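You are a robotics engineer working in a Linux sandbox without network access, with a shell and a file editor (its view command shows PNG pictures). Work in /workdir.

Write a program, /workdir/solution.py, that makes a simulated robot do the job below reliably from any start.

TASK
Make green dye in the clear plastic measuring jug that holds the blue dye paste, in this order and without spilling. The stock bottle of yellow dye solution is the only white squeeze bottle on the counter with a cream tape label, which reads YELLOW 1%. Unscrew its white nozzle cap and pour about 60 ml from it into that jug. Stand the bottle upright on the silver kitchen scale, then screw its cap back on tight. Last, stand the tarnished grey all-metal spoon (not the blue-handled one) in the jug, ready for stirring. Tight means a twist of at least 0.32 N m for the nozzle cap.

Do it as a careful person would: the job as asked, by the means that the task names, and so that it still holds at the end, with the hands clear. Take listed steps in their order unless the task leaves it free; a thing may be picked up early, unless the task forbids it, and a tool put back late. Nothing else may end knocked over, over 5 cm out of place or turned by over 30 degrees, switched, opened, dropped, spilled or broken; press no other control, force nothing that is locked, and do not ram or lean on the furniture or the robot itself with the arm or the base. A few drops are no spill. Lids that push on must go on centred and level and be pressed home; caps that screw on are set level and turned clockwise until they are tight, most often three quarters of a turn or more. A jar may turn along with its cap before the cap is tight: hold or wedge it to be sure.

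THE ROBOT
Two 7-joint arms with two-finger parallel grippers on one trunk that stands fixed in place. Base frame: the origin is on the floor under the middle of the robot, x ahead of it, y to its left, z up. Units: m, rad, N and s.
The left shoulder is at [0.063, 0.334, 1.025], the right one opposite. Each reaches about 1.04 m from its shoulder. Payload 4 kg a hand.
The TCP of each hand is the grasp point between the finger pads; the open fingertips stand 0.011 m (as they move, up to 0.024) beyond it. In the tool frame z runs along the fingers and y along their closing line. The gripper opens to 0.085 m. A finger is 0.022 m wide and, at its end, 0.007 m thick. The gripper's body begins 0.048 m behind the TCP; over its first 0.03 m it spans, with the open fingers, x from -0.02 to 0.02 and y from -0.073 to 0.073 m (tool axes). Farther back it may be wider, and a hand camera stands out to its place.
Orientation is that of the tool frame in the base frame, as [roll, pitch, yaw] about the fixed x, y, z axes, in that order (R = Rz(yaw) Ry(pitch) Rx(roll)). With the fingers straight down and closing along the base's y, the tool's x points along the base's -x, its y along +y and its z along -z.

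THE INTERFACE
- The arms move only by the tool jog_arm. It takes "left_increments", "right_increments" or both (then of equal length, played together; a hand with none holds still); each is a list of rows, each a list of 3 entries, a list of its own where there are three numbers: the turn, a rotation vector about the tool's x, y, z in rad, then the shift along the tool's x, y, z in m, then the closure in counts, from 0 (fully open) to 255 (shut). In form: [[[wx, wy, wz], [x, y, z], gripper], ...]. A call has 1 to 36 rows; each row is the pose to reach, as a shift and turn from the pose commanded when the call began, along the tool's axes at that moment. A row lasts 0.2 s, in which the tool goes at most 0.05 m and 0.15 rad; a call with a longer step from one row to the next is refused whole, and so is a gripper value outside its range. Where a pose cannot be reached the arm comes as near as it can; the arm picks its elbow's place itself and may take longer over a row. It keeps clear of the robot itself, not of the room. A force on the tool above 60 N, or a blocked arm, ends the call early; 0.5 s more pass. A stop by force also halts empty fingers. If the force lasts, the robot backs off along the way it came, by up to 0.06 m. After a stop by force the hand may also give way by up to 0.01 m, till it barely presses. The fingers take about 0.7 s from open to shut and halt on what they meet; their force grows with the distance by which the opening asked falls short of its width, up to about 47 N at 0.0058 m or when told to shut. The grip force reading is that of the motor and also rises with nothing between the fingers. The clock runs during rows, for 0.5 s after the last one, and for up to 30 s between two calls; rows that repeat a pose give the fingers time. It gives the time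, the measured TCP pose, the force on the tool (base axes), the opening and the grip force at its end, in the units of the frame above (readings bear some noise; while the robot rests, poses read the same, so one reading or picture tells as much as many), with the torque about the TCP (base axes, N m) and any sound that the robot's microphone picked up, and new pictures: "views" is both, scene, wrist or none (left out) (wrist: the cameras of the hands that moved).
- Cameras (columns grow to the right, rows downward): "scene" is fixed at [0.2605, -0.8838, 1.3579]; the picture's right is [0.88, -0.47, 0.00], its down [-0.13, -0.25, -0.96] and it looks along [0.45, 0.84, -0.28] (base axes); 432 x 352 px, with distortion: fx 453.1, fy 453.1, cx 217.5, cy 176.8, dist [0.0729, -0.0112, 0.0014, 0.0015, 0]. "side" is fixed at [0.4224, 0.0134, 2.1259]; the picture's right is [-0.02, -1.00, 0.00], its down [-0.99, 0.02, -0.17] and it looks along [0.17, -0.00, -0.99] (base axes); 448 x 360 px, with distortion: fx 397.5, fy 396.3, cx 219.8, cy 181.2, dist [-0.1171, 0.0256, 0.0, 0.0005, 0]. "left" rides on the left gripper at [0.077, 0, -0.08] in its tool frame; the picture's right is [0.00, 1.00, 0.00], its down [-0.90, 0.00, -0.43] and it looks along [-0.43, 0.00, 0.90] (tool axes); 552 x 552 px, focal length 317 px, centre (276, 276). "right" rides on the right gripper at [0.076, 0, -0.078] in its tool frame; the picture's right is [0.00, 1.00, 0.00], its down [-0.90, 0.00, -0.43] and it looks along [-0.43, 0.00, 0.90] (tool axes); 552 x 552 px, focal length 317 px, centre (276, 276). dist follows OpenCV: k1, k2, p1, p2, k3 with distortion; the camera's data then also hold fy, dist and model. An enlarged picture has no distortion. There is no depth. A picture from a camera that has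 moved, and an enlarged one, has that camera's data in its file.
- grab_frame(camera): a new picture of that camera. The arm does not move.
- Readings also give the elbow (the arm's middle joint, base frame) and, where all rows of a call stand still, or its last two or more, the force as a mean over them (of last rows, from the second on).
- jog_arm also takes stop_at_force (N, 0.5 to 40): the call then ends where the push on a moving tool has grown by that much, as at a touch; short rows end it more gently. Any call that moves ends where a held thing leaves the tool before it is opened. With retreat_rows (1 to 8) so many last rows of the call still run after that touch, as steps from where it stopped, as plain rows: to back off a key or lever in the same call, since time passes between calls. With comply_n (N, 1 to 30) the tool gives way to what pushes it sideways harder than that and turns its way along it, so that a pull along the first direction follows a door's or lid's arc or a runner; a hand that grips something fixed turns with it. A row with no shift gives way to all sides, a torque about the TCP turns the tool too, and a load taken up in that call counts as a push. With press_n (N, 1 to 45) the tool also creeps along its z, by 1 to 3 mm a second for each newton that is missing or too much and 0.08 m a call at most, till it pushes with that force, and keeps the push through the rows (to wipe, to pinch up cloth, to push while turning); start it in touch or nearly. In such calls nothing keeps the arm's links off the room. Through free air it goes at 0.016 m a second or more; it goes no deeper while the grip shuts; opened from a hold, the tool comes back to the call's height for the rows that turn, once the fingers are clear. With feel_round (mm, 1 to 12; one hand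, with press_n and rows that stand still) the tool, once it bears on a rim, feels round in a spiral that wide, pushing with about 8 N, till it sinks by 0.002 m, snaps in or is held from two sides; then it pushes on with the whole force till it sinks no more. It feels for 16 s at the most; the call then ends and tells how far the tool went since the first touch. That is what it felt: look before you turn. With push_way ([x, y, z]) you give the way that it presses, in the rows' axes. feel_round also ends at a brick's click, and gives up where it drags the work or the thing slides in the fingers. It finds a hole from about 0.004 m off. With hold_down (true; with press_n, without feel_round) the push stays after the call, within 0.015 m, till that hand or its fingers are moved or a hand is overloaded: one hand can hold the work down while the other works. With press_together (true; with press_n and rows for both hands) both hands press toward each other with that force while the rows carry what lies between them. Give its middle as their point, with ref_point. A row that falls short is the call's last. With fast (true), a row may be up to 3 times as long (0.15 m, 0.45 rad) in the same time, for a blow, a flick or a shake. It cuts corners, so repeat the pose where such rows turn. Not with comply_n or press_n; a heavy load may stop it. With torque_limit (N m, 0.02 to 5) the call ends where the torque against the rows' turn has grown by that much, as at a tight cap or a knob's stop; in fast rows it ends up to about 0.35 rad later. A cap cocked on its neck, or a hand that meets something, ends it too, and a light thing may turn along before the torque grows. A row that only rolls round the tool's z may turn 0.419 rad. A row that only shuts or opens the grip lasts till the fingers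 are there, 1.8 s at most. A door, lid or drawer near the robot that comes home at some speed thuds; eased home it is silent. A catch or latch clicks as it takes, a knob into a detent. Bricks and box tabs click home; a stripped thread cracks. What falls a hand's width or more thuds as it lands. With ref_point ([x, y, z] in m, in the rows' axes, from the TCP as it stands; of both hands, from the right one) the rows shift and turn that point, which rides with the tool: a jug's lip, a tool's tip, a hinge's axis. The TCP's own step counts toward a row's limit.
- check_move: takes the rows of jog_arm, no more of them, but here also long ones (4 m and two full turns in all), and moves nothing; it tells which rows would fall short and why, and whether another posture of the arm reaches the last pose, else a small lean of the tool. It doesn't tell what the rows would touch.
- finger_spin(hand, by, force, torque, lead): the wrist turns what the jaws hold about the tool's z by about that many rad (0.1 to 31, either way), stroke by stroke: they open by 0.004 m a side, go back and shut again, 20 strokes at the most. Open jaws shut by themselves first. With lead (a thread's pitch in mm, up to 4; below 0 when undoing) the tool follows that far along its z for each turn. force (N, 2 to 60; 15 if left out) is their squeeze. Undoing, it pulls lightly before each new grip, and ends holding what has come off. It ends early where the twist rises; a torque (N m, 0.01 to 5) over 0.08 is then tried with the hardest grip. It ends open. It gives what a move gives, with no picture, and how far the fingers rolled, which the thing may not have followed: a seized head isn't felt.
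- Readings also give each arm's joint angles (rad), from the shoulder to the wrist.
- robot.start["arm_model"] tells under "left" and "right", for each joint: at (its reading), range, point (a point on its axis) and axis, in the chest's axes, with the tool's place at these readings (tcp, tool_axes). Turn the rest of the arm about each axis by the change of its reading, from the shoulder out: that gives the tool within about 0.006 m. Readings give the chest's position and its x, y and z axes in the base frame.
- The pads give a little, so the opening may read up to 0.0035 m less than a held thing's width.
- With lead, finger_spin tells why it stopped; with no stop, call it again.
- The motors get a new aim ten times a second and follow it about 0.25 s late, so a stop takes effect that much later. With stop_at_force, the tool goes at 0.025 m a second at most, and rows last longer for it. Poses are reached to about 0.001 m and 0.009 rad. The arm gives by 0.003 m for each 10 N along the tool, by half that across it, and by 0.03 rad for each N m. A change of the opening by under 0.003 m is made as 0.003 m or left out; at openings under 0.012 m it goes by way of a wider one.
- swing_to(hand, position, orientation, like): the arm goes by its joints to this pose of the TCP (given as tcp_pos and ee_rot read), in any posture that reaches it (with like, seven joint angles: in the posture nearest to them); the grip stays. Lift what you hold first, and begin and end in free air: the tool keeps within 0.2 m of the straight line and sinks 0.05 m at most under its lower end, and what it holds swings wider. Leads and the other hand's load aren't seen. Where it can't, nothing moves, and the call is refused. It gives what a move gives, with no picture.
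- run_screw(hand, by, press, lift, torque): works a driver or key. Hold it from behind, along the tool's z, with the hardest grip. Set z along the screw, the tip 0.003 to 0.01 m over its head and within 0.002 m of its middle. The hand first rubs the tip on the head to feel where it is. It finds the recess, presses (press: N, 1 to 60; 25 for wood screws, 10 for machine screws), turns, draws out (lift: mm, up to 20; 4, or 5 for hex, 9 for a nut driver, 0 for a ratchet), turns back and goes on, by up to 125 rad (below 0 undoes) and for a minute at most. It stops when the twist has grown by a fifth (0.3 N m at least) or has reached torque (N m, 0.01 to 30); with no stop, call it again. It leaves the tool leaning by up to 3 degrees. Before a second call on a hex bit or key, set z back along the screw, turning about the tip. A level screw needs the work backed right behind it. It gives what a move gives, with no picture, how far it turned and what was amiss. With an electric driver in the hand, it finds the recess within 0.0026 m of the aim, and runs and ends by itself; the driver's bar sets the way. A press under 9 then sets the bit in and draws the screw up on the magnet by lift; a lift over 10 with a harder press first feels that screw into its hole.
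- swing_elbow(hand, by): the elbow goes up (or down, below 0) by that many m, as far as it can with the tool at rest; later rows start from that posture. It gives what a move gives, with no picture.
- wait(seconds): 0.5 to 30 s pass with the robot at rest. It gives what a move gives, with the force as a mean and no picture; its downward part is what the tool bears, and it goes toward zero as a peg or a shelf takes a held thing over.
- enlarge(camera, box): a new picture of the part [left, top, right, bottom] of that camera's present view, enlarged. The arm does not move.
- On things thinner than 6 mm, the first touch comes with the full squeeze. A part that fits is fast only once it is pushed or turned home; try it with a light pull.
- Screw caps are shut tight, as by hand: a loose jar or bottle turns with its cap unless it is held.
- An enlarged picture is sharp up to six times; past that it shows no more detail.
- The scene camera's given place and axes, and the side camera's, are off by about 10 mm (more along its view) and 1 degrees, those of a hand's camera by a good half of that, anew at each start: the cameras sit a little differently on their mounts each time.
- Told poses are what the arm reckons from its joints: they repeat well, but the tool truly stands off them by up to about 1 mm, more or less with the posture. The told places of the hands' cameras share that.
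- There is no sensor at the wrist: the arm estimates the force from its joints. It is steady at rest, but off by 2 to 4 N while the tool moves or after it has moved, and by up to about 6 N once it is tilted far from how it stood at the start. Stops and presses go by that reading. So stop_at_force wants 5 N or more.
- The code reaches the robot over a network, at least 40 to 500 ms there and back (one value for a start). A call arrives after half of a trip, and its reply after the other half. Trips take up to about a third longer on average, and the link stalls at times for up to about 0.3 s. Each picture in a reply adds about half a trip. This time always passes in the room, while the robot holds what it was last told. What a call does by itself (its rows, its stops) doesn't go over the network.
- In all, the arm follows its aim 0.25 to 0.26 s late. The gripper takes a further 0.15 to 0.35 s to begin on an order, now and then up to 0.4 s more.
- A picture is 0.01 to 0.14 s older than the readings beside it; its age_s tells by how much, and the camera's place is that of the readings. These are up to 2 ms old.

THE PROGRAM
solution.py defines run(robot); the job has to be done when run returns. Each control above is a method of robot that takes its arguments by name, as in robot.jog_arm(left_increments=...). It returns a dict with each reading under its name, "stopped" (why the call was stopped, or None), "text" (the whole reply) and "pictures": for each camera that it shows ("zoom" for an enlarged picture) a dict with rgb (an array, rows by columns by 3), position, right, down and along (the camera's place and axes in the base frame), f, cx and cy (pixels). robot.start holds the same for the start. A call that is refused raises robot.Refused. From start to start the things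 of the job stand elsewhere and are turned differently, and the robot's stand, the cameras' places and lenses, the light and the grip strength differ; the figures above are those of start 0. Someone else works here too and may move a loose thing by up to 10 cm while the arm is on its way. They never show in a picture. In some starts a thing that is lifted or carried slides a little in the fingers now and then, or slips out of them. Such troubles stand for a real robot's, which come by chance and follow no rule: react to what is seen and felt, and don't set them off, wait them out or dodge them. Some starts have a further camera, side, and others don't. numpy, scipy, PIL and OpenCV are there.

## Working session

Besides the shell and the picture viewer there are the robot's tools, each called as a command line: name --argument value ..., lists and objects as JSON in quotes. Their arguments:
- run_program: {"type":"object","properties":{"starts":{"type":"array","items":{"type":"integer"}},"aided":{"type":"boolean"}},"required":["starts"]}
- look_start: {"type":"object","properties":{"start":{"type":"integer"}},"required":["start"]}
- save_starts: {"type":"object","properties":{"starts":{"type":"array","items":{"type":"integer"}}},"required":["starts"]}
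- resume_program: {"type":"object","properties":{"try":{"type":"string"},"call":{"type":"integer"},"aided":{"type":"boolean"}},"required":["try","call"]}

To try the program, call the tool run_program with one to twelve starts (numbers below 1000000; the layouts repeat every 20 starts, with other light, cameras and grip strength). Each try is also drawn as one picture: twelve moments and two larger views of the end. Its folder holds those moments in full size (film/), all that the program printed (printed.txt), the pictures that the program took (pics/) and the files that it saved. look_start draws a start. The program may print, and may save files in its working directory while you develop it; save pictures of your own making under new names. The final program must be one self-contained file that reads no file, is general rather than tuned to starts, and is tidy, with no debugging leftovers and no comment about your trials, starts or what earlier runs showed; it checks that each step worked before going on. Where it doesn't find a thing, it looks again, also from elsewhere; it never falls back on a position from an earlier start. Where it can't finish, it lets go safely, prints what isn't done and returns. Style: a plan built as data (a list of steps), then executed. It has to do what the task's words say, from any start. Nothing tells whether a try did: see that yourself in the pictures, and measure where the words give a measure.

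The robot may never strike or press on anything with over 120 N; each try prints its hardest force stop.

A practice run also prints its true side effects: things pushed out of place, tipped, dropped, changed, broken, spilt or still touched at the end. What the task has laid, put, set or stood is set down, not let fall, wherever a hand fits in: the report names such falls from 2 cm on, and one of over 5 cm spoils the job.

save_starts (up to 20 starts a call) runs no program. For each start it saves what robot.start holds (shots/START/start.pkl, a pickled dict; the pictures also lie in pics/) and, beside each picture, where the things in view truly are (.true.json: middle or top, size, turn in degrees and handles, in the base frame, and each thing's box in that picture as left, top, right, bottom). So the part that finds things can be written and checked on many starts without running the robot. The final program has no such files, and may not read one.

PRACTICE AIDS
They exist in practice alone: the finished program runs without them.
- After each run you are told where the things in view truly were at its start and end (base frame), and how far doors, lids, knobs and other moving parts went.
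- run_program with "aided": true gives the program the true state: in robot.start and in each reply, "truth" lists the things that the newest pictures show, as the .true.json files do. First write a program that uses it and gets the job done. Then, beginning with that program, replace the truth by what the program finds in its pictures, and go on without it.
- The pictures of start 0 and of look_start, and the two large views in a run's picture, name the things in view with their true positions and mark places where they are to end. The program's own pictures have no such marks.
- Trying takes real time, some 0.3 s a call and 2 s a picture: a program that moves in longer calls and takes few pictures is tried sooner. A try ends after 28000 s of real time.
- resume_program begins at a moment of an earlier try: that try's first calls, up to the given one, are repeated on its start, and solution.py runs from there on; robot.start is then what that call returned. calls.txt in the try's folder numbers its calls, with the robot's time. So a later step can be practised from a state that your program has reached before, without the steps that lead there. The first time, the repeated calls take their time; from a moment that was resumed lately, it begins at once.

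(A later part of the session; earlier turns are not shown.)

```bash
cd /workdir; grep -h -o '{"name": "nozzle cap"[^}]*}' shots/*/pics/*.true.json | head -5;  grep -h -o '{"name": "teaspoon measure"[^}]*}' shots/*/pics/*.true.json | head -2
python3 -c "
import pickle,numpy as np
for i in [0,4,15]:
    s=pickle.load(open(f'shots/{i}/start.pkl','rb'))
    print(s['left_joint angles'],s['right_joint angles'],s['left_ee_rot'],s['right_ee_rot'])
    for h in ['left','right']:
        print(s['arm_model'][h])
"
```

```text
{"name": "nozzle cap", "centre": [0.66, -0.105, 1.068], "size": [0.038, 0.038, 0.034], "yaw": 6.0, "tilt": 0, "foot_top_z": [1.051, 1.085]}
{"name": "nozzle cap", "centre": [0.66, -0.105, 1.068], "size": [0.038, 0.038, 0.034], "yaw": 6.0, "tilt": 0, "foot_top_z": [1.051, 1.085], "box": [294, 451, 324, 480]}
{"name": "nozzle cap", "centre": [0.66, -0.105, 1.068], "size": [0.038, 0.038, 0.034], "yaw": 6.0, "tilt": 0, "foot_top_z": [1.051, 1.085], "box": [163, 136, 176, 148]}
{"name": "nozzle cap", "centre": [0.66, -0.105, 1.068], "size": [0.038, 0.038, 0.034], "yaw": 6.0, "tilt": 0, "foot_top_z": [1.051, 1.085], "box": [157, 201, 171, 215]}
{"name": "nozzle cap", "centre": [0.588, -0.154, 1.068], "size": [0.038, 0.038, 0.034], "yaw": 143.0, "tilt": 0, "foot_top_z": [1.051, 1.085]}
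{"name": "teaspoon measure", "centre": [0.682, 0.065, 0.902], "size": [0.114, 0.032, 0.011], "yaw": 97.0, "tilt": 6, "foot_top_z": [0.891, 0.914], "box": [241, 374, 308, 391]}
{"name": "teaspoon measure", "centre": [0.682, 0.065, 0.902], "size": [0.114, 0.032, 0.011], "yaw": 97.0, "tilt": 6, "foot_top_z": [0.891, 0.914]}
[0.649, 0.258, -0.072, 0.99, 0.019, 1.892, 2.428] [0.49, 0.038, -0.003, 1.138, 0.0, 1.967, 2.644] [-3.141, 0.001, -3.14] [3.141, -0.002, 3.138]
{'at': [0.64874, 0.25918, -0.07191, 0.9896, 0.0199, 1.89246, 2.4281], 'range': [[-3.05433, 3.05433], [-2.19911, 2.19911], [-3.05433, 3.05433], [0.03491, 2.53073], [-3.05433, 3.05433], [-2.04204, 2.04204], [-3.05433, 3.05433]], 'point': [[0.06, 0.33, -0.1284], [0.0632, 0.3343, 0.0], [0.1101, 0.3068, 0.2034], [0.1488, 0.2694, 0.4068], [0.2943, 0.1354, 0.473], [0.3702, 0.0696, 0.5066], [0.3702, 0.0694, 0.3392]], 'axis': [[0.0, 0.0, -1.0], [0.6042, 0.7968, 0.0], [0.2042, -0.1549, 0.9666], [0.6581, 0.7527, -0.0184], [0.7178, -0.6198, 0.317], [0.6534, 0.757, 0.0004], [0.0009, -0.0003, -1.0]], 'slides': [False, False, False, False, False, False, False], 'tcp': [0.3704, 0.0694, 0.1971], 'tool_axes': [[-1.0, -0.0013, -0.0009], [-0.0013, 1.0, -0.0003], [0.0009, -0.0003, -1.0]]}
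{'at': [0.49009, 0.03822, -0.00384, 1.13813, -0.00017, 1.96629, 2.644], 'range': [[-3.05433, 3.05433], [-2.19911, 2.19911], [-3.05433, 3.05433], [0.03491, 2.53073], [-3.05433, 3.05433], [-2.04204, 2.04204], [-3.05433, 3.05433]], 'point': [[0.06, -0.33, -0.1284], [0.0625, -0.3347, 0.0], [0.0726, -0.3366, 0.2102], [0.0767, -0.3272, 0.4205], [0.2431, -0.2303, 0.5006], [0.3291, -0.1838, 0.5413], [0.3289, -0.1837, 0.3738]], 'axis': [[0.0, 0.0, 1.0], [-0.4707, 0.8823, 0.0], [-0.0338, -0.018, -0.9993], [-0.4742, 0.8804, 0.0002], [-0.8129, -0.4377, -0.3843], [-0.4742, 0.8804, 0.0003], [0.0011, 0.0003, 1.0]], 'slides': [False, False, False, False, False, False, False], 'tcp': [0.3287, -0.1837, 0.2318], 'tool_axes': [[-1.0, 0.0036, 0.0011], [0.0036, 1.0, -0.0003], [-0.0011, -0.0003, -1.0]]}
[0.553, 0.147, -0.072, 1.131, 0.01, 1.862, 2.52] [-0.744, 0.115, 0.122, 1.171, -0.014, 1.859, -2.281] [-3.14, 0.0, 3.142] [3.14, -0.002, -3.141]
{'at': [0.55275, 0.14713, -0.07226, 1.1315, 0.01065, 1.86227, 2.52113], 'range': [[-3.05433, 3.05433], [-2.19911, 2.19911], [-3.05433, 3.05433], [0.03491, 2.53073], [-3.05433, 3.05433], [-2.04204, 2.04204], [-3.05433, 3.05433]], 'point': [[0.06, 0.33, -0.1284], [0.0628, 0.3346, 0.0], [0.0924, 0.3238, 0.2081], [0.115, 0.3024, 0.4163], [0.2736, 0.1811, 0.4764], [0.3559, 0.122, 0.507], [0.3559, 0.1217, 0.3395]], 'axis': [[0.0, 0.0, -1.0], [0.525, 0.8511, 0.0], [0.1248, -0.077, 0.9892], [0.5844, 0.8114, -0.0106], [0.7788, -0.5571, 0.2883], [0.5819, 0.8132, -0.0004], [0.0005, -0.0009, -1.0]], 'slides': [False, False, False, False, False, False, False], 'tcp': [0.356, 0.1215, 0.1975], 'tool_axes': [[-1.0, 0.0006, -0.0005], [0.0006, 1.0, -0.0009], [0.0005, -0.0009, -1.0]]}
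{'at': [-0.74281, 0.11449, 0.12182, 1.17181, -0.01396, 1.8579, -2.28132], 'range': [[-3.05433, 3.05433], [-2.19911, 2.19911], [-3.05433, 3.05433], [0.03491, 2.53073], [-3.05433, 3.05433], [-2.04204, 2.04204], [-3.05433, 3.05433]], 'point': [[0.06, -0.33, -0.1284], [0.0564, -0.334, 0.0], [0.0697, -0.3549, 0.209], [0.0923, -0.367, 0.4179], [0.2277, -0.5144, 0.4765], [0.2941, -0.5913, 0.5063], [0.294, -0.591, 0.3389]], 'axis': [[0.0, 0.0, 1.0], [0.6763, 0.7366, 0.0], [-0.0841, 0.0772, -0.9935], [0.7602, 0.6495, -0.0139], [-0.6263, 0.727, -0.2816], [0.7577, 0.6526, -0.0005], [0.0015, -0.001, 1.0]], 'slides': [False, False, False, False, False, False, False], 'tcp': [0.2938, -0.5909, 0.1968], 'tool_axes': [[-1.0, -0.0005, 0.0015], [-0.0005, 1.0, 0.001], [-0.0015, 0.001, -1.0]]}
[0.593, 0.164, -0.04, 1.112, 0.007, 1.866, 2.51] [-0.614, 0.112, 0.298, 1.176, -0.035, 1.857, -2.241] [3.142, 0.0, -3.14] [-3.141, 0.0, -3.141]
{'at': [0.59289, 0.16424, -0.03962, 1.11125, 0.0075, 1.86576, 2.51031], 'range': [[-3.05433, 3.05433], [-2.19911, 2.19911], [-3.05433, 3.05433], [0.03491, 2.53073], [-3.05433, 3.05433], [-2.04204, 2.04204], [-3.05433, 3.05433]], 'point': [[0.06, 0.33, -0.1284], [0.063, 0.3345, 0.0], [0.0951, 0.3205, 0.2075], [0.1199, 0.2962, 0.4151], [0.2772, 0.1735, 0.4759], [0.359, 0.1137, 0.5067], [0.359, 0.1136, 0.3393]], 'axis': [[0.0, 0.0, -1.0], [0.5588, 0.8293, 0.0], [0.1356, -0.0914, 0.9865], [0.5908, 0.8068, -0.0065], [0.773, -0.5637, 0.2912], [0.5891, 0.8081, 0.0006], [0.0008, 0.0002, -1.0]], 'slides': [False, False, False, False, False, False, False], 'tcp': [0.3591, 0.1136, 0.1972], 'tool_axes': [[-1.0, -0.0014, -0.0008], [-0.0014, 1.0, 0.0002], [0.0008, 0.0002, -1.0]]}
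{'at': [-0.61401, 0.11153, 0.29863, 1.17722, -0.03403, 1.85773, -2.241], 'range': [[-3.05433, 3.05433], [-2.19911, 2.19911], [-3.05433, 3.05433], [0.03491, 2.53073], [-3.05433, 3.05433], [-2.04204, 2.04204], [-3.05433, 3.05433]], 'point': [[0.06, -0.33, -0.1284], [0.0569, -0.3344, 0.0], [0.0724, -0.3531, 0.2091], [0.0965, -0.3627, 0.4179], [0.2256, -0.5155, 0.4767], [0.2888, -0.5951, 0.5067], [0.289, -0.5949, 0.3392]], 'axis': [[0.0, 0.0, 1.0], [0.5761, 0.8174, 0.0], [-0.0909, 0.0641, -0.9938], [0.7896, 0.6127, -0.0327], [-0.5953, 0.752, -0.2829], [0.7841, 0.6207, 0.0], [0.0001, 0.0, 1.0]], 'slides': [False, False, False, False, False, False, False], 'tcp': [0.289, -0.5949, 0.1972], 'tool_axes': [[-1.0, 0.0006, 0.0001], [0.0006, 1.0, 0.0], [-0.0001, 0.0, -1.0]]}
```

```bash
mkdir -p /workdir/dev; cd /workdir; cat > dev/lib0.py <<'EOF'
import math, json, pickle
import numpy as np, cv2
from scipy.spatial.transform import Rotation as Rot
UP=np.array([0,0,1.])
def pose(p,R):
    T=np.eye(4); T[:3,:3]=R; T[:3,3]=p; return T
def rv(v): return Rot.from_rotvec(v).as_matrix()
def aim(az,dip,roll=0.):
    """z at azimuth az, dipping by dip; x up (camera on top) before the roll"""
    z=np.array([math.cos(az)*math.cos(dip),math.sin(az)*math.cos(dip),-math.sin(dip)])
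    x=np.array([math.cos(az)*math.sin(dip),math.sin(az)*math.sin(dip),math.cos(dip)])
    return np.column_stack([x,np.cross(z,x),z])@rv([0,0,roll])
class Arm:
    def __init__(s,robot,hand):
        s.r=robot; s.h=hand; s.grip=0; s.take(robot.start); s.cmd=s.T.copy()
    def take(s,r):
        s.last=r; h=s.h
        if h+'_tcp_pos' in r:
            s.T=pose(r[h+'_tcp_pos'],Rot.from_euler('xyz',r[h+'_ee_rot']).as_matrix())
            s.q=np.array(r[h+'_joint angles']); s.w=r[h+'_grip_width']; s.F=np.array(r[h+'_force']); s.M=np.array(r[h+'_ft_torque'])
        return r
    def rows(s,Ts,grip):
        I=np.linalg.inv(s.cmd); out=[]
        for T in Ts:
            D=I@T; out.append([Rot.from_matrix(D[:3,:3]).as_rotvec().tolist(),D[:3,3].tolist(),int(grip)])
        return out
    def play(s,Ts,grip=None,views='none',**kw):
        if grip is not None: s.grip=grip
        for i in range(0,len(Ts),36):
            c=Ts[i:i+36]
            r=s.take(s.r.jog_arm(**{s.h+'_increments':s.rows(c,s.grip)},views=views if i+36>=len(Ts) else 'none',**kw))
            if r['stopped']:
                print('STOP',s.h,r['stopped']); s.cmd=s.T.copy(); return r
            s.cmd=c[-1].copy()
        return r
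    def go(s,*Ts,v=0.04,w=0.14,**kw):
        path=[]; A=s.cmd
        for B in Ts:
            path+=line(A,B,v,w); A=B
        return s.play(path,**kw)
    def shut(s,g,**kw): return s.play([s.cmd],grip=g,**kw)
    def swing(s,T,like=None):
        kw={} if like is None else {'like':[float(x) for x in like]}
        r=s.take(s.r.swing_to(hand=s.h,position=T[:3,3].tolist(),orientation=Rot.from_matrix(T[:3,:3]).as_euler('xyz').tolist(),**kw))
        s.cmd=T.copy(); return r
    def pic(s):
        return s.r.grab_frame(camera=s.h)['pictures'][s.h]
def line(A,B,v,w):
    d=B[:3,3]-A[:3,3]; r=Rot.from_matrix(A[:3,:3].T@B[:3,:3]).as_rotvec()
    n=max(1,math.ceil(np.linalg.norm(d)/v),math.ceil(np.linalg.norm(r)/w))
    return [pose(A[:3,3]+d*k/n,A[:3,:3]@rv(r*k/n)) for k in range(1,n+1)]
def truth(r): return {t['name']:t for t in r.get('truth',[])}
EOF
cat > solution.py <<'EOF'
import sys; sys.path.insert(0,'/workdir/dev')
from lib0 import *
def run(robot):
    print(type(robot.start.get('truth')), robot.start.get('truth'))
    L=Arm(robot,'left'); R=Arm(robot,'right')
    tr=truth(robot.start)
    b=np.array(tr['dye stock bottle']['centre']); j=np.array(tr['mixing jug']['top'])
    d=math.radians
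    r=R.swing(pose([0.45,-0.40,1.25],aim(d(20),d(35)))); print(r['text'])
    R.pic()
    r=L.swing(pose([0.45,0.30,1.22],aim(0,d(45)))); print(r['text'])
    L.pic()
    r=L.go(pose([0.42,0.0,1.15],aim(d(-20),d(10))),views='both'); print(r['text'])
    r=L.go(pose([b[0]-0.17,b[1],0.99],aim(d(0),d(0))),views='both'); print(r['text'])
    r=robot.enlarge(camera='left',box=[176,40,376,240]); print(r['text'], r.keys())
    r=L.go(pose([b[0]-0.08,b[1],0.99],aim(d(0),d(0))),views='both'); print(r['text'])
    print(r.get('truth'))
    r=L.go(pose([0.45,b[1],0.99],aim(d(0),d(0))),pose([j[0]-0.15,j[1],0.95],aim(d(0),d(0))),views='wrist'); print(r['text'])
    r=robot.enlarge(camera='left',box=[156,90,396,330])
EOF
```

```text
(no output)
```

run_program --starts '[0]' --aided true

```text
start 0: the program ran to its end; ended at 27 s after 10 calls; force stops 0; side effects: none; picture: runs/002_start0/film.png
truly, at the start (base frame, m): dye stock bottle middle [0.744, -0.221, 0.981], turned -11.0 degrees; plastic measuring jug middle [0.665, -0.011, 0.956], turned -149.0 degrees; kitchen scale pan top [0.748, -0.35, 0.918], turned -90.0 degrees; tarnished spoon middle [0.665, 0.417, 0.904], turned -87.0 degrees; mixing jug top [0.65, -0.02, 0.904], turned -149.0 degrees; ringed tablespoon measure middle [0.698, 0.044, 0.905], turned 166.0 degrees; blue-handled spoon middle [0.662, 0.205, 0.906], turned 73.0 degrees
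truly, at the end (base frame, m): dye stock bottle middle [0.744, -0.221, 0.981], turned -11.0 degrees; plastic measuring jug middle [0.665, -0.011, 0.956], turned -149.0 degrees; kitchen scale pan top [0.748, -0.35, 0.918], turned -90.0 degrees; tarnished spoon middle [0.665, 0.417, 0.904], turned -87.0 degrees; mixing jug top [0.65, -0.02, 0.904], turned -149.0 degrees; ringed tablespoon measure middle [0.698, 0.044, 0.905], turned 166.0 degrees; teaspoon measure middle [0.732, 0.065, 0.902], turned 97.0 degrees; blue-handled spoon middle [0.662, 0.205, 0.906], turned 73.0 degrees; spoon ring middle [0.753, 0.042, 0.912], turned to -0.0 degrees (shut -40.0, open 40.0); eighth-teaspoon measure middle [0.803, 0.06, 0.903], turned to -0.0 degrees (shut -70.0, open 70.0); half-teaspoon measure middle [0.811, -0.013, 0.902], turned 40.0 degrees; nozzle cap middle [0.744, -0.221, 1.068], turned -11.0 degrees; narrow powder spatula middle [0.841, -0.12, 0.904], turned -87.0 degrees; paper towel middle [0.857, -0.14, 0.9], its own corners [[0.769, -0.056, 0.9], [0.796, -0.245, 0.9], [0.945, -0.223, 0.9], [0.918, -0.035, 0.9]], 100% lying open; kitchen scale tare button middle [0.644, -0.405, 0.919], slid to -0.0 (shut 0.0, open 0.002); wide powder spatula middle [0.868, -0.126, 0.904], turned -85.0 degrees
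truly, parts that move: kitchen scale tare button slides from 0 (shut) to 2 (open) mm: -0 at the start, -0 to -0 on the way, -0 at the end; spoon ring turns from -40 (shut) to 40 (open) degrees: -0 at the start, -0 to -0 on the way, -0 at the end; eighth-teaspoon measure turns from -70 (shut) to 70 (open) degrees: -0 at the start, -0 to -0 on the way, -0 at the end
 1.085]}, {'name': 'kitchen scale', 'centre': [0.73, -0.35, 0.909], 'size': [0.17, 0.22, 0.018], 'yaw': -90.0, 'tilt': 0, 'foot_top_z': [0.9, 0.918]}, {'name': 'kitchen scale tare button', 'centre': [0.644, -0.405, 0.919], 'handles': [[0.644, -0.405, 0.921]], 'moves': 'slides', 'axis': [0.0, 0.0, -1.0], 'now': -0.0, 'shut_open': [0.0, 0.002]}, {'name': 'narrow powder spatula', 'centre': [0.841, -0.12, 0.904], 'size': [0.15, 0.014, 0.007], 'yaw': -87.0, 'tilt': 0, 'foot_top_z': [0.9, 0.908]}, {'name': 'paper towel', 'centre': [0.857, -0.14, 0.9], 'corners': [[0.945, -0.223, 0.9], [0.918, -0.035, 0.9], [0.769, -0.056, 0.9], [0.796, -0.245, 0.9]], 'top_z': 0.901, 'own_corners': [[0.769, -0.056, 0.9], [0.796, -0.245, 0.9], [0.945, -0.223, 0.9], [0.918, -0.035, 0.9]], 'lies_open': 1.0}, {'name': 'wide powder spatula', 'centre': [0.868, -0.126, 0.904], 'size': [0.16, 0.02, 0.007], 'yaw': -85.0, 'tilt': 2, 'foot_top_z': [0.9, 0.908]}, {'name': 'half-teaspoon measure', 'centre': [0.811, -0.013, 0.902], 'size': [0.111, 0.025, 0.009], 'yaw': 40.0, 'tilt': 4, 'foot_top_z': [0.894, 0.91]}, {'name': 'ringed tablespoon measure', 'centre': [0.698, 0.044, 0.905], 'size': [0.118, 0.041, 0.016], 'yaw': 166.0, 'tilt': 6, 'foot_top_z': [0.89, 0.92]}, {'name': 'spoon ring', 'centre': [0.753, 0.042, 0.912], 'moves': 'turns', 'axis': [-0.5, 0.87, 0.02], 'pivot': [0.747, 0.032, 0.908], 'now': -0.0, 'shut_open': [-40.0, 40.0]}, {'name':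 'nozzle cap', 'centre': [0.94, -0.325, 0.917], 'size': [0.038, 0.038, 0.034], 'yaw': -90.0, 'tilt': 0, 'foot_top_z': [0.9, 0.934]}, {'name': 'teaspoon measure', 'centre': [0.732, 0.065, 0.902], 'size': [0.114, 0.032, 0.011], 'yaw': 97.0, 'tilt': 6, 'foot_top_z': [0.891, 0.914]}]
clock: 26.1
left_tcp_pos: [0.4994, -0.0199, 0.95]
left_ee_rot: [0.541, -1.569, 2.597]
left_force: [-1.8, -1.6, -0.4]
left_ft_torque: [-0.67, -0.45, -0.19]
left_grip_width: 0.0853
left_finger_force: 0.1
left_joint angles: [-1.567, -1.065, -2.55, 2.079, -1.255, -1.065, -0.087]
left_elbow: [0.042, -0.0401, 1.2261]
right_tcp_pos: [0.4501, -0.4001, 1.2498]
right_ee_rot: [-3.14, -0.962, 0.349]
right_force: [0.7, 1.1, -0.3]
right_ft_torque: [-0.06, 0.09, -0.17]
right_grip_width: 0.0853
right_finger_force: 0.0
right_joint angles: [-0.803, -0.23, 0.005, 1.826, -0.927, 1.22, 1.347]
right_elbow: [-0.0099, -0.2649, 1.4348]
left joints allow a turn about the tool's z of: [0.698, -2.967]
chest position: [-0.0, -0.0, 1.0248]
chest axes: [[1.0, 0.0, 0.0], [0.0, 1.0, 0.0], [0.0, 0.0, 1.0]]
```

```bash
cd /workdir; ls runs/002_start0 runs/002_start0/pics; cat runs/002_start0/calls.txt; cut -c1-200 runs/002_start0/printed.txt | grep -v -e chest -e elbow | head -120 | grep -e left_force -e left_ft -e clock -e left_joint -e allow -e dict_keys
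```

```text
runs/002_start0:
calls.txt
film
film.png
pics
printed.txt
solution.py

runs/002_start0/pics:
000_left.json
000_left.png
000_right.json
000_right.png
000_scene.json
000_scene.png
000_side.json
000_side.png
002_right.json
002_right.png
005_left.json
005_left.png
006_left.json
006_left.png
006_scene.json
006_scene.png
007_left.json
007_left.png
007_scene.json
007_scene.png
008_zoom.json
008_zoom.png
009_left.json
009_left.png
009_scene.json
009_scene.png
010_left.json
010_left.png
011_zoom.json
011_zoom.png
1 4.6 s swing_to
2 4.8 s grab_frame
3 11.0 s swing_to
4 11.2 s grab_frame
5 14.9 s jog_arm
6 20.4 s jog_arm
7 20.8 s enlarge
8 22.3 s jog_arm
9 26.1 s jog_arm
10 26.4 s enlarge
clock: 4.6
left_force: [-0.8, 0.4, 0.9]
left_ft_torque: [-0.02, -0.16, -0.22]
left_joint angles: [0.649, 0.26, -0.072, 0.99, 0.019, 1.892, 2.428]
clock: 11.0
left_force: [-0.5, -0.2, 0.9]
left_ft_torque: [-0.21, -0.3, -0.1]
left_joint angles: [-1.103, -0.508, -0.585, 1.84, -0.7, 1.061, 0.618]
clock: 14.9
left_force: [-0.7, -0.5, -0.1]
left_ft_torque: [-0.44, -0.16, -0.07]
left_joint angles: [-0.74, -0.571, -1.452, 2.328, -0.511, -0.386, -0.15]
left joints allow a turn about the tool's z of: [2.618, -3.491]
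clock: 20.4
left_force: [-0.8, -1.3, -0.3]
left_ft_torque: [-0.44, -0.34, -0.14]
left_joint angles: [-1.705, -1.148, -2.615, 1.292, -1.606, -0.977, 0.677]
left joints allow a turn about the tool's z of: [2.269, -4.538]
2.76 times; it has an f, cx and cy of its own dict_keys(['stopped', 'text', '2.76 times; it has an f, cx and cy of its own', 'truth', 'pictures'])
clock: 22.3
left_force: [-0.6, -1.3, -0.7]
left_ft_torque: [-0.49, -0.49, -0.08]
left_joint angles: [-1.866, -1.215, -2.606, 1.105, -1.588, -0.883, 0.75]
left joints allow a turn about the tool's z of: [2.269, -3.84]
clock: 26.1
left_force: [-1.8, -1.6, -0.4]
left_ft_torque: [-0.67, -0.45, -0.19]
left_joint angles: [-1.567, -1.065, -2.55, 2.079, -1.255, -1.065, -0.087]
left joints allow a turn about the tool's z of: [0.698, -2.967]
```

```bash
cd /workdir; cat > dev/mont.py <<'EOF'
import sys,cv2,numpy as np,glob,os
# mont.py out cols size files...
out,cols,size=sys.argv[1],int(sys.argv[2]),int(sys.argv[3]); ims=[]
for f in sys.argv[4:]:
    im=cv2.imread(f); s=size/max(im.shape[:2]); im=cv2.resize(im,None,fx=s,fy=s,interpolation=cv2.INTER_AREA if s<1 else cv2.INTER_CUBIC)
    c=np.zeros((size,size,3),np.uint8); c[:im.shape[0],:im.shape[1]]=im[:size,:size]
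    p=f.split('/'); cv2.putText(c,(p[1] if len(p)>2 else '')+' '+p[-1][:-4],(3,14),0,0.45,(0,0,255),1); ims.append(c)
while len(ims)%cols: ims.append(np.zeros_like(ims[0]))
cv2.imwrite(out,np.vstack([np.hstack(ims[i:i+cols]) for i in range(0,len(ims),cols)]))
EOF
P=runs/002_start0/pics; python3 dev/mont.py m.png 3 552 $P/002_right.png $P/005_left.png $P/006_left.png $P/008_zoom.png $P/009_left.png $P/010_left.png $P/011_zoom.png $P/009_scene.png $P/007_left.png; cat $P/008_zoom.json
```

```text
{"position": [0.4945, -0.2219, 1.0657], "right": [0.0012, -1.0, -0.0001], "down": [-0.4273, -0.0004, -0.9041], "along": [0.9041, 0.0012, -0.4273], "f": 875.2, "cx": 276.0, "cy": 651.4, "age_s": 0.046}
```

View /workdir/m.png

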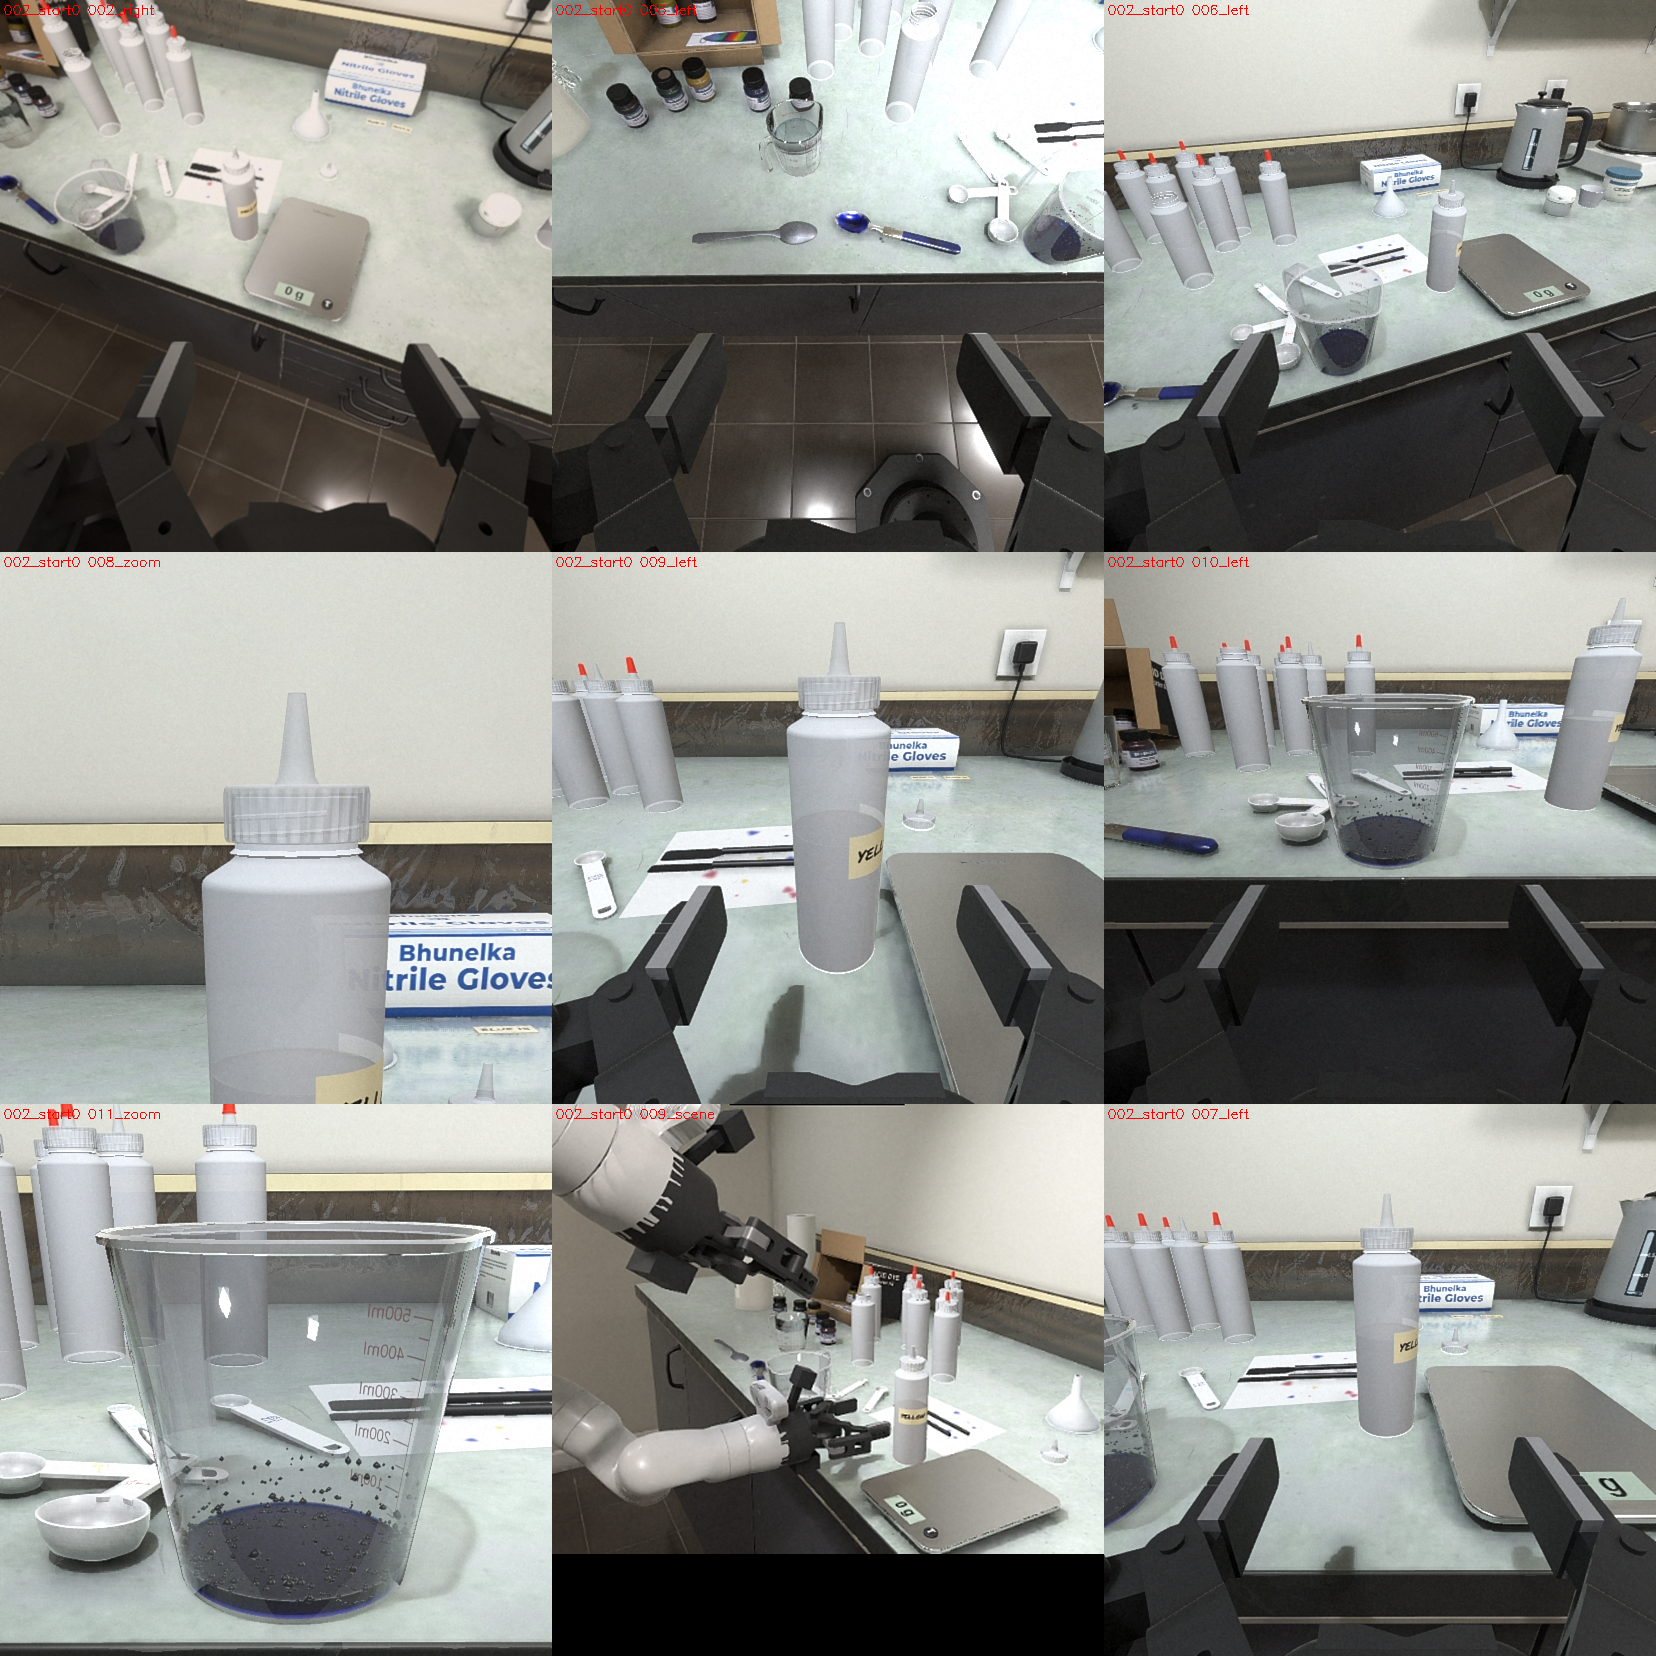

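```bash
cd /workdir; cat > dev/kin.py <<'EOF'
import sys; sys.path.insert(0,'/workdir/dev')
from lib0 import *
class Chain:
    def __init__(s,start,h):
        m=start['arm_model'][h]; s.at=np.array(m['at']); s.lo,s.hi=np.array(m['range']).T
        C=np.array(start['chest axes']).T; c=np.array(start['chest position'])
        s.P=np.array(m['point'])@C.T+c; s.A=np.array(m['axis'])@C.T; s.A/=np.linalg.norm(s.A,axis=1)[:,None]
        s.T0=pose(C@m['tcp']+c,Rot.from_matrix(C@np.array(m['tool_axes']).T).as_matrix())
    def fk(s,q):
        R=np.eye(3); t=np.zeros(3); P=[];A=[]
        for i in range(7):
            p=R@s.P[i]+t; a=R@s.A[i]; P.append(p);A.append(a)
            Ri=cv2.Rodrigues(a*(q[i]-s.at[i]))[0]; R=Ri@R; t=Ri@(t-p)+p
        return pose(R@s.T0[:3,3]+t,R@s.T0[:3,:3]),np.array(P),np.array(A)
    def ik(s,T,q,n=100):
        q=np.array(q,float)
        for k in range(n):
            X,P,A=s.fk(q)
            e=np.r_[T[:3,3]-X[:3,3],0.3*Rot.from_matrix(T[:3,:3]@X[:3,:3].T).as_rotvec()]
            if np.linalg.norm(e)<1e-5: break
            J=np.vstack([np.cross(A,X[:3,3]-P).T,0.3*A.T])
            dq=J.T@np.linalg.solve(J@J.T+1e-4*np.eye(6),e); dq*=min(1,0.3/np.abs(dq).max())
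            q=np.clip(q+dq,s.lo,s.hi)
        return q,np.linalg.norm(e)
EOF
python3 - <<'EOF'
import sys; sys.path.insert(0,'/workdir/dev')
from kin import *
np.set_printoptions(precision=4,suppress=True,linewidth=150)
def ray(c,u,v): return np.array(c['along'])+np.array(c['right'])*(u-c['cx'])/c['f']+np.array(c['down'])*(v-c['cy'])/c['f']
c=json.load(open('runs/002_start0/pics/008_zoom.json'))
for n,u,v in [('tip',297,140),('noz base L',279,232),('noz base R',316,232),('cap top L',223,235),('cap top R',370,235),('cap bot L',226,288),('cap bot R',368,288),('ring L',231,301),('ring R',362,301),('sh L',203,326),('sh R',391,326),('lev L',208,523),('lev R',386,523)]:
    d=ray(c,u,v); p=c['position']+d*(0.744-c['position'][0])/d[0]; print(n,p-[0.744,-0.221,0.9])
c=json.load(open('runs/002_start0/pics/011_zoom.json'))
for n,u,v in [('rim L',97,133),('rim R',495,130),('wall top L',110,142),('wall top R',476,140),('bot L',180,480),('bot R',403,475),('500',430,212),('400',422,252),('300',415,292),('200',408,336),('100',400,385)]:
    d=ray(c,u,v); p=c['position']+d*(0.65-c['position'][0])/d[0]; print(n,p-[0.65,-0.02,0.9])
s=pickle.load(open('shots/0/start.pkl','rb'))
for h in ['left','right']:
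    K=Chain(s,h); print(h,K.fk(np.zeros(7)))
K=Chain(s,'left'); print(K.fk([-1.567, -1.065, -2.55, 2.079, -1.255, -1.065, -0.087])[0])
for i in range(20):
    s=pickle.load(open(f'shots/{i}/start.pkl','rb'))
    out=[]
    for h in ['left','right']:
        p=s['pictures'][h]; T=pose(s[h+'_tcp_pos'],Rot.from_euler('xyz',s[h+'_ee_rot']).as_matrix())
        out+=[T[:3,:3].T@(p['position']-T[:3,3]),T[:3,:3].T@p['along'],p['f'],p['rgb'].shape[0],p.get('dist')]
    print(i,*out)
EOF
```

```text
tip [ 0.     -0.0058  0.1875]
noz base L [ 0.     -0.0014  0.167 ]
noz base R [ 0.     -0.0109  0.167 ]
cap top L [0.     0.0131 0.1663]
cap top R [ 0.     -0.0248  0.1663]
cap bot L [0.     0.0126 0.1537]
cap bot R [ 0.     -0.0248  0.1537]
ring L [0.     0.0113 0.1505]
ring R [ 0.     -0.0234  0.1505]
sh L [0.     0.019  0.1443]
sh R [ 0.     -0.0314  0.1443]
lev L [0.     0.0195 0.0897]
lev R [ 0.     -0.033   0.0897]
rim L [0.     0.0516 0.113 ]
rim R [ 0.     -0.0649  0.1138]
wall top L [0.     0.0481 0.1106]
wall top R [ 0.     -0.0596  0.1111]
bot L [ 0.      0.0339 -0.0033]
bot R [ 0.     -0.0465 -0.0013]
500 [ 0.     -0.0479  0.0906]
400 [ 0.     -0.0465  0.0784]
300 [ 0.     -0.0454  0.0657]
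200 [ 0.     -0.0443  0.0509]
100 [ 0.     -0.0429  0.0336]
left (array([[-1.    , -0.0003,  0.0001,  0.0602],
       [ 0.0003, -1.    , -0.    ,  0.3285],
       [ 0.0001, -0.    ,  1.    ,  2.0695],
       [ 0.    ,  0.    ,  0.    ,  1.    ]]), array([[0.0601, 0.33  , 0.8964],
       [0.06  , 0.3353, 1.0248],
       [0.0601, 0.3418, 1.2352],
       [0.0601, 0.3353, 1.4455],
       [0.0601, 0.329 , 1.654 ],
       [0.06  , 0.3288, 1.76  ],
       [0.0601, 0.3286, 1.9274]]), array([[ 0.    ,  0.    , -1.    ],
       [ 0.0002,  1.    ,  0.    ],
       [ 0.    , -0.    ,  1.    ],
       [ 0.0004,  1.    ,  0.0001],
       [ 0.    , -0.    ,  1.    ],
       [ 0.0004,  1.    , -0.    ],
       [ 0.0001, -0.    ,  1.    ]]))
right (array([[-1.    , -0.0001,  0.0001,  0.0599],
       [ 0.0001, -1.    , -0.0001, -0.3288],
       [ 0.0001, -0.0001,  1.    ,  2.0695],
       [ 0.    ,  0.    ,  0.    ,  1.    ]]), array([[ 0.0599, -0.33  ,  0.8964],
       [ 0.0599, -0.3353,  1.0248],
       [ 0.0599, -0.3418,  1.2352],
       [ 0.0599, -0.3354,  1.4456],
       [ 0.0599, -0.329 ,  1.6541],
       [ 0.0599, -0.3288,  1.76  ],
       [ 0.0599, -0.3287,  1.9275]]), array([[ 0.    ,  0.    ,  1.    ],
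       [ 0.0002,  1.    ,  0.    ],
       [-0.0001,  0.    , -1.    ],
       [ 0.0001,  1.    ,  0.    ],
       [-0.    ,  0.0001, -1.    ],
       [ 0.0001,  1.    ,  0.0001],
       [-0.0001,  0.0001, -1.    ]]))
[[-0.0029 -0.0041  1.      0.4989]
 [ 0.0017 -1.     -0.0041 -0.0204]
 [ 1.      0.0017  0.0029  0.9497]
 [ 0.      0.      0.      1.    ]]
0 [ 0.0764 -0.0006 -0.0792] [-0.431   0.0016  0.9023] 317.1 552 None [ 0.077  -0.0002 -0.0781] [-0.4317  0.0009  0.902 ] 317.1 552 None
1 [ 0.0773 -0.0007 -0.0795] [-0.4311  0.0004  0.9024] 317.1 552 None [ 0.0775 -0.     -0.08  ] [-0.4312  0.0002  0.9023] 317.1 552 None
2 [ 0.0764  0.0008 -0.0793] [-0.4304 -0.0005  0.9027] 317.1 552 None [ 0.0766 -0.0002 -0.0801] [-0.4297 -0.0002  0.903 ] 317.1 552 None
3 [ 0.0764 -0.0006 -0.0793] [-0.4297 -0.0011  0.903 ] 317.1 552 None [ 0.0773 -0.0001 -0.0803] [-0.4293  0.0017  0.9032] 317.1 552 None
4 [ 0.0766 -0.001  -0.0795] [-0.4314  0.0014  0.9022] 317.1 552 None [ 0.0775  0.0001 -0.0799] [-0.4311  0.0005  0.9022] 317.1 552 None
5 [ 0.0777  0.0005 -0.0796] [-0.4297 -0.0023  0.9029] 317.1 552 None [ 0.077   0.0007 -0.0799] [-0.4313 -0.0019  0.9022] 317.1 552 None
6 [ 0.0774 -0.0007 -0.0798] [-0.4295 -0.0016  0.9031] 317.1 552 None [ 0.0772  0.0003 -0.0801] [-0.4309 -0.0014  0.9025] 317.1 552 None
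7 [ 0.077   0.0008 -0.0796] [-0.4304 -0.0019  0.9027] 317.1 552 None [ 0.0766 -0.0001 -0.0797] [-0.4311 -0.0015  0.9024] 317.1 552 None
8 [ 0.0777  0.0002 -0.0796] [-0.4302 -0.0009  0.9028] 317.1 552 None [ 0.0763  0.0004 -0.08  ] [-0.43   -0.0018  0.9028] 317.1 552 None
9 [ 0.0778 -0.0005 -0.0793] [-0.4296  0.0003  0.903 ] 317.1 552 None [ 0.0771  0.0003 -0.0802] [-0.4299  0.0007  0.9029] 317.1 552 None
10 [ 0.0774 -0.0002 -0.0797] [-0.429   0.0003  0.9033] 317.1 552 None [ 0.0755  0.0005 -0.0767] [-0.4289  0.0012  0.9033] 317.1 552 None
11 [ 0.0774 -0.0008 -0.0791] [-0.4303 -0.0001  0.9026] 317.1 552 None [ 0.0774  0.0005 -0.0802] [-0.4296 -0.0002  0.903 ] 317.1 552 None
12 [ 0.0778  0.0005 -0.0794] [-0.4293 -0.0007  0.9032] 317.1 552 None [ 0.0764  0.0004 -0.0799] [-0.4294 -0.0007  0.9032] 317.1 552 None
13 [ 0.0774 -0.0009 -0.0794] [-0.4297 -0.0012  0.9029] 317.1 552 None [ 0.0771  0.0005 -0.0802] [-0.4295 -0.0021  0.903 ] 317.1 552 None
14 [ 0.0759  0.0007 -0.0792] [-0.4303  0.0003  0.9027] 317.1 552 None [ 0.0765 -0.0006 -0.0801] [-0.43    0.0002  0.9029] 317.1 552 None
15 [ 0.0768 -0.0011 -0.0791] [-0.4305  0.0004  0.9025] 317.1 552 None [ 0.0773  0.0002 -0.0801] [-0.4298 -0.0002  0.9029] 317.1 552 None
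16 [ 0.0759  0.0003 -0.0796] [-0.4278  0.0013  0.9039] 317.1 552 None [ 0.0766 -0.0002 -0.0802] [-0.4281 -0.0001  0.9037] 317.1 552 None
17 [ 0.0762  0.     -0.0797] [-0.428   0.      0.9038] 317.1 552 None [ 0.0774 -0.0004 -0.0802] [-0.4295  0.0006  0.9031] 317.1 552 None
18 [ 0.0771 -0.0011 -0.0792] [-0.4304  0.0002  0.9026] 317.1 552 None [ 0.0774  0.0003 -0.0803] [-0.4301  0.0011  0.9028] 317.1 552 None
19 [ 0.076   0.0007 -0.0793] [-0.4297 -0.0007  0.903 ] 317.1 552 None [ 0.0767 -0.0004 -0.0801] [-0.4288 -0.0022  0.9035] 317.1 552 None
```

```bash
cd /workdir
cat > solution.py <<'EOF'
import sys; sys.path.insert(0,'/workdir/dev')
from kin import *
np.set_printoptions(precision=4,suppress=True,linewidth=170)
d=math.radians
def run(robot):
    L=Arm(robot,'left'); R=Arm(robot,'right')
    KL=Chain(robot.start,'left'); KR=Chain(robot.start,'right')
    def st(n,r):
        L.take(r);R.take(r)
        print(f"{n:12s} t={r['clock']} L F{L.F} M{L.M} w{L.w} f{r['left_finger_force']} | R F{R.F} M{R.M} w{R.w} f{r['right_finger_force']}",r['stopped'] or '', [k+':'+str(r[k]) for k in r if 'sound' in k])
        c=[t for t in r.get('truth',[]) if t['name'] in('nozzle cap','dye stock bottle') and t['foot_top_z'][1]>1]
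        if c: print('     ',[(t['centre'],t['yaw'],t['tilt']) for t in c])
    tr=truth(robot.start)
    b=np.array(tr['dye stock bottle']['centre']); j=np.array(tr['mixing jug']['top'])
    b[2]=0.9
    T=pose([0.45,-0.40,1.25],aim(d(0),d(60))); q,e=KR.ik(T,[0,0.2,0,1.5,0,1,0]); st('swingR',R.swing(T,q))
    az=d(-10); A=aim(az,0)
    T=pose([0.45,0.05,1.15],aim(az,d(20))); q,e=KL.ik(T,[0.8,0.3,0,2,0,-0.6,0]); print(q,e); st('swingL',L.swing(T,q))
    g=b+UP*0.082-A[:,2]*0.003
    r=L.go(pose(g-A[:,2]*0.12,A),views='wrist'); st('pre',r); print(L.q)
    tr=truth(r); b=np.array(tr['dye stock bottle']['centre']); b[2]=0.9; g=b+UP*0.082-A[:,2]*0.003
    st('in',L.go(pose(g,A),v=0.02))
    st('shut',L.shut(255,views='wrist')); print(L.q, L.T-L.cmd)
    dip=d(60)
    def cap(a,h): 
        B=aim(a,dip); return pose(b+UP*h-B[:,2]*0.0123,B)
    a0=math.atan2(b[1]+0.33,b[0]-0.06); s=d(45)
    st('over',R.go(cap(a0-s,0.21),grip=80,views='wrist')); print(R.q)
    st('down',R.go(cap(a0-s,0.163),v=0.01,views='both')); print(R.q)
    h=0.163
    for k in range(5):
        st('shut',R.shut(255))
        for m in range(6):
            a=a0-s+2*s*m/6
            st(f'turn{k}.{m}',R.play([cap(a+2*s/6*i/3,h+0.003*(a-a0+s+2*s/6*i/3)/6.28) for i in (1,2,3)],views='wrist' if m==5 else 'none'))
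        h+=0.003*2*s/6.28
        r=robot.grab_frame(camera='left')
        st('pull',R.play([cap(a0+s,h+0.002*i) for i in range(1,8)],stop_at_force=8)); print(R.T[:3,3]-cap(a0+s,h)[:3,3])
        if not R.last['stopped']: break
        R.go(cap(a0+s,h))
        st('open',R.shut(100))
        st('back',R.play([cap(a0+s-2*s*i/12,h) for i in range(1,13)]))
    st('up',R.go(cap(a0+s,0.20),views='both')); robot.grab_frame(camera='left')
    print(R.last['text'])
EOF
```

```text
(no output)
```

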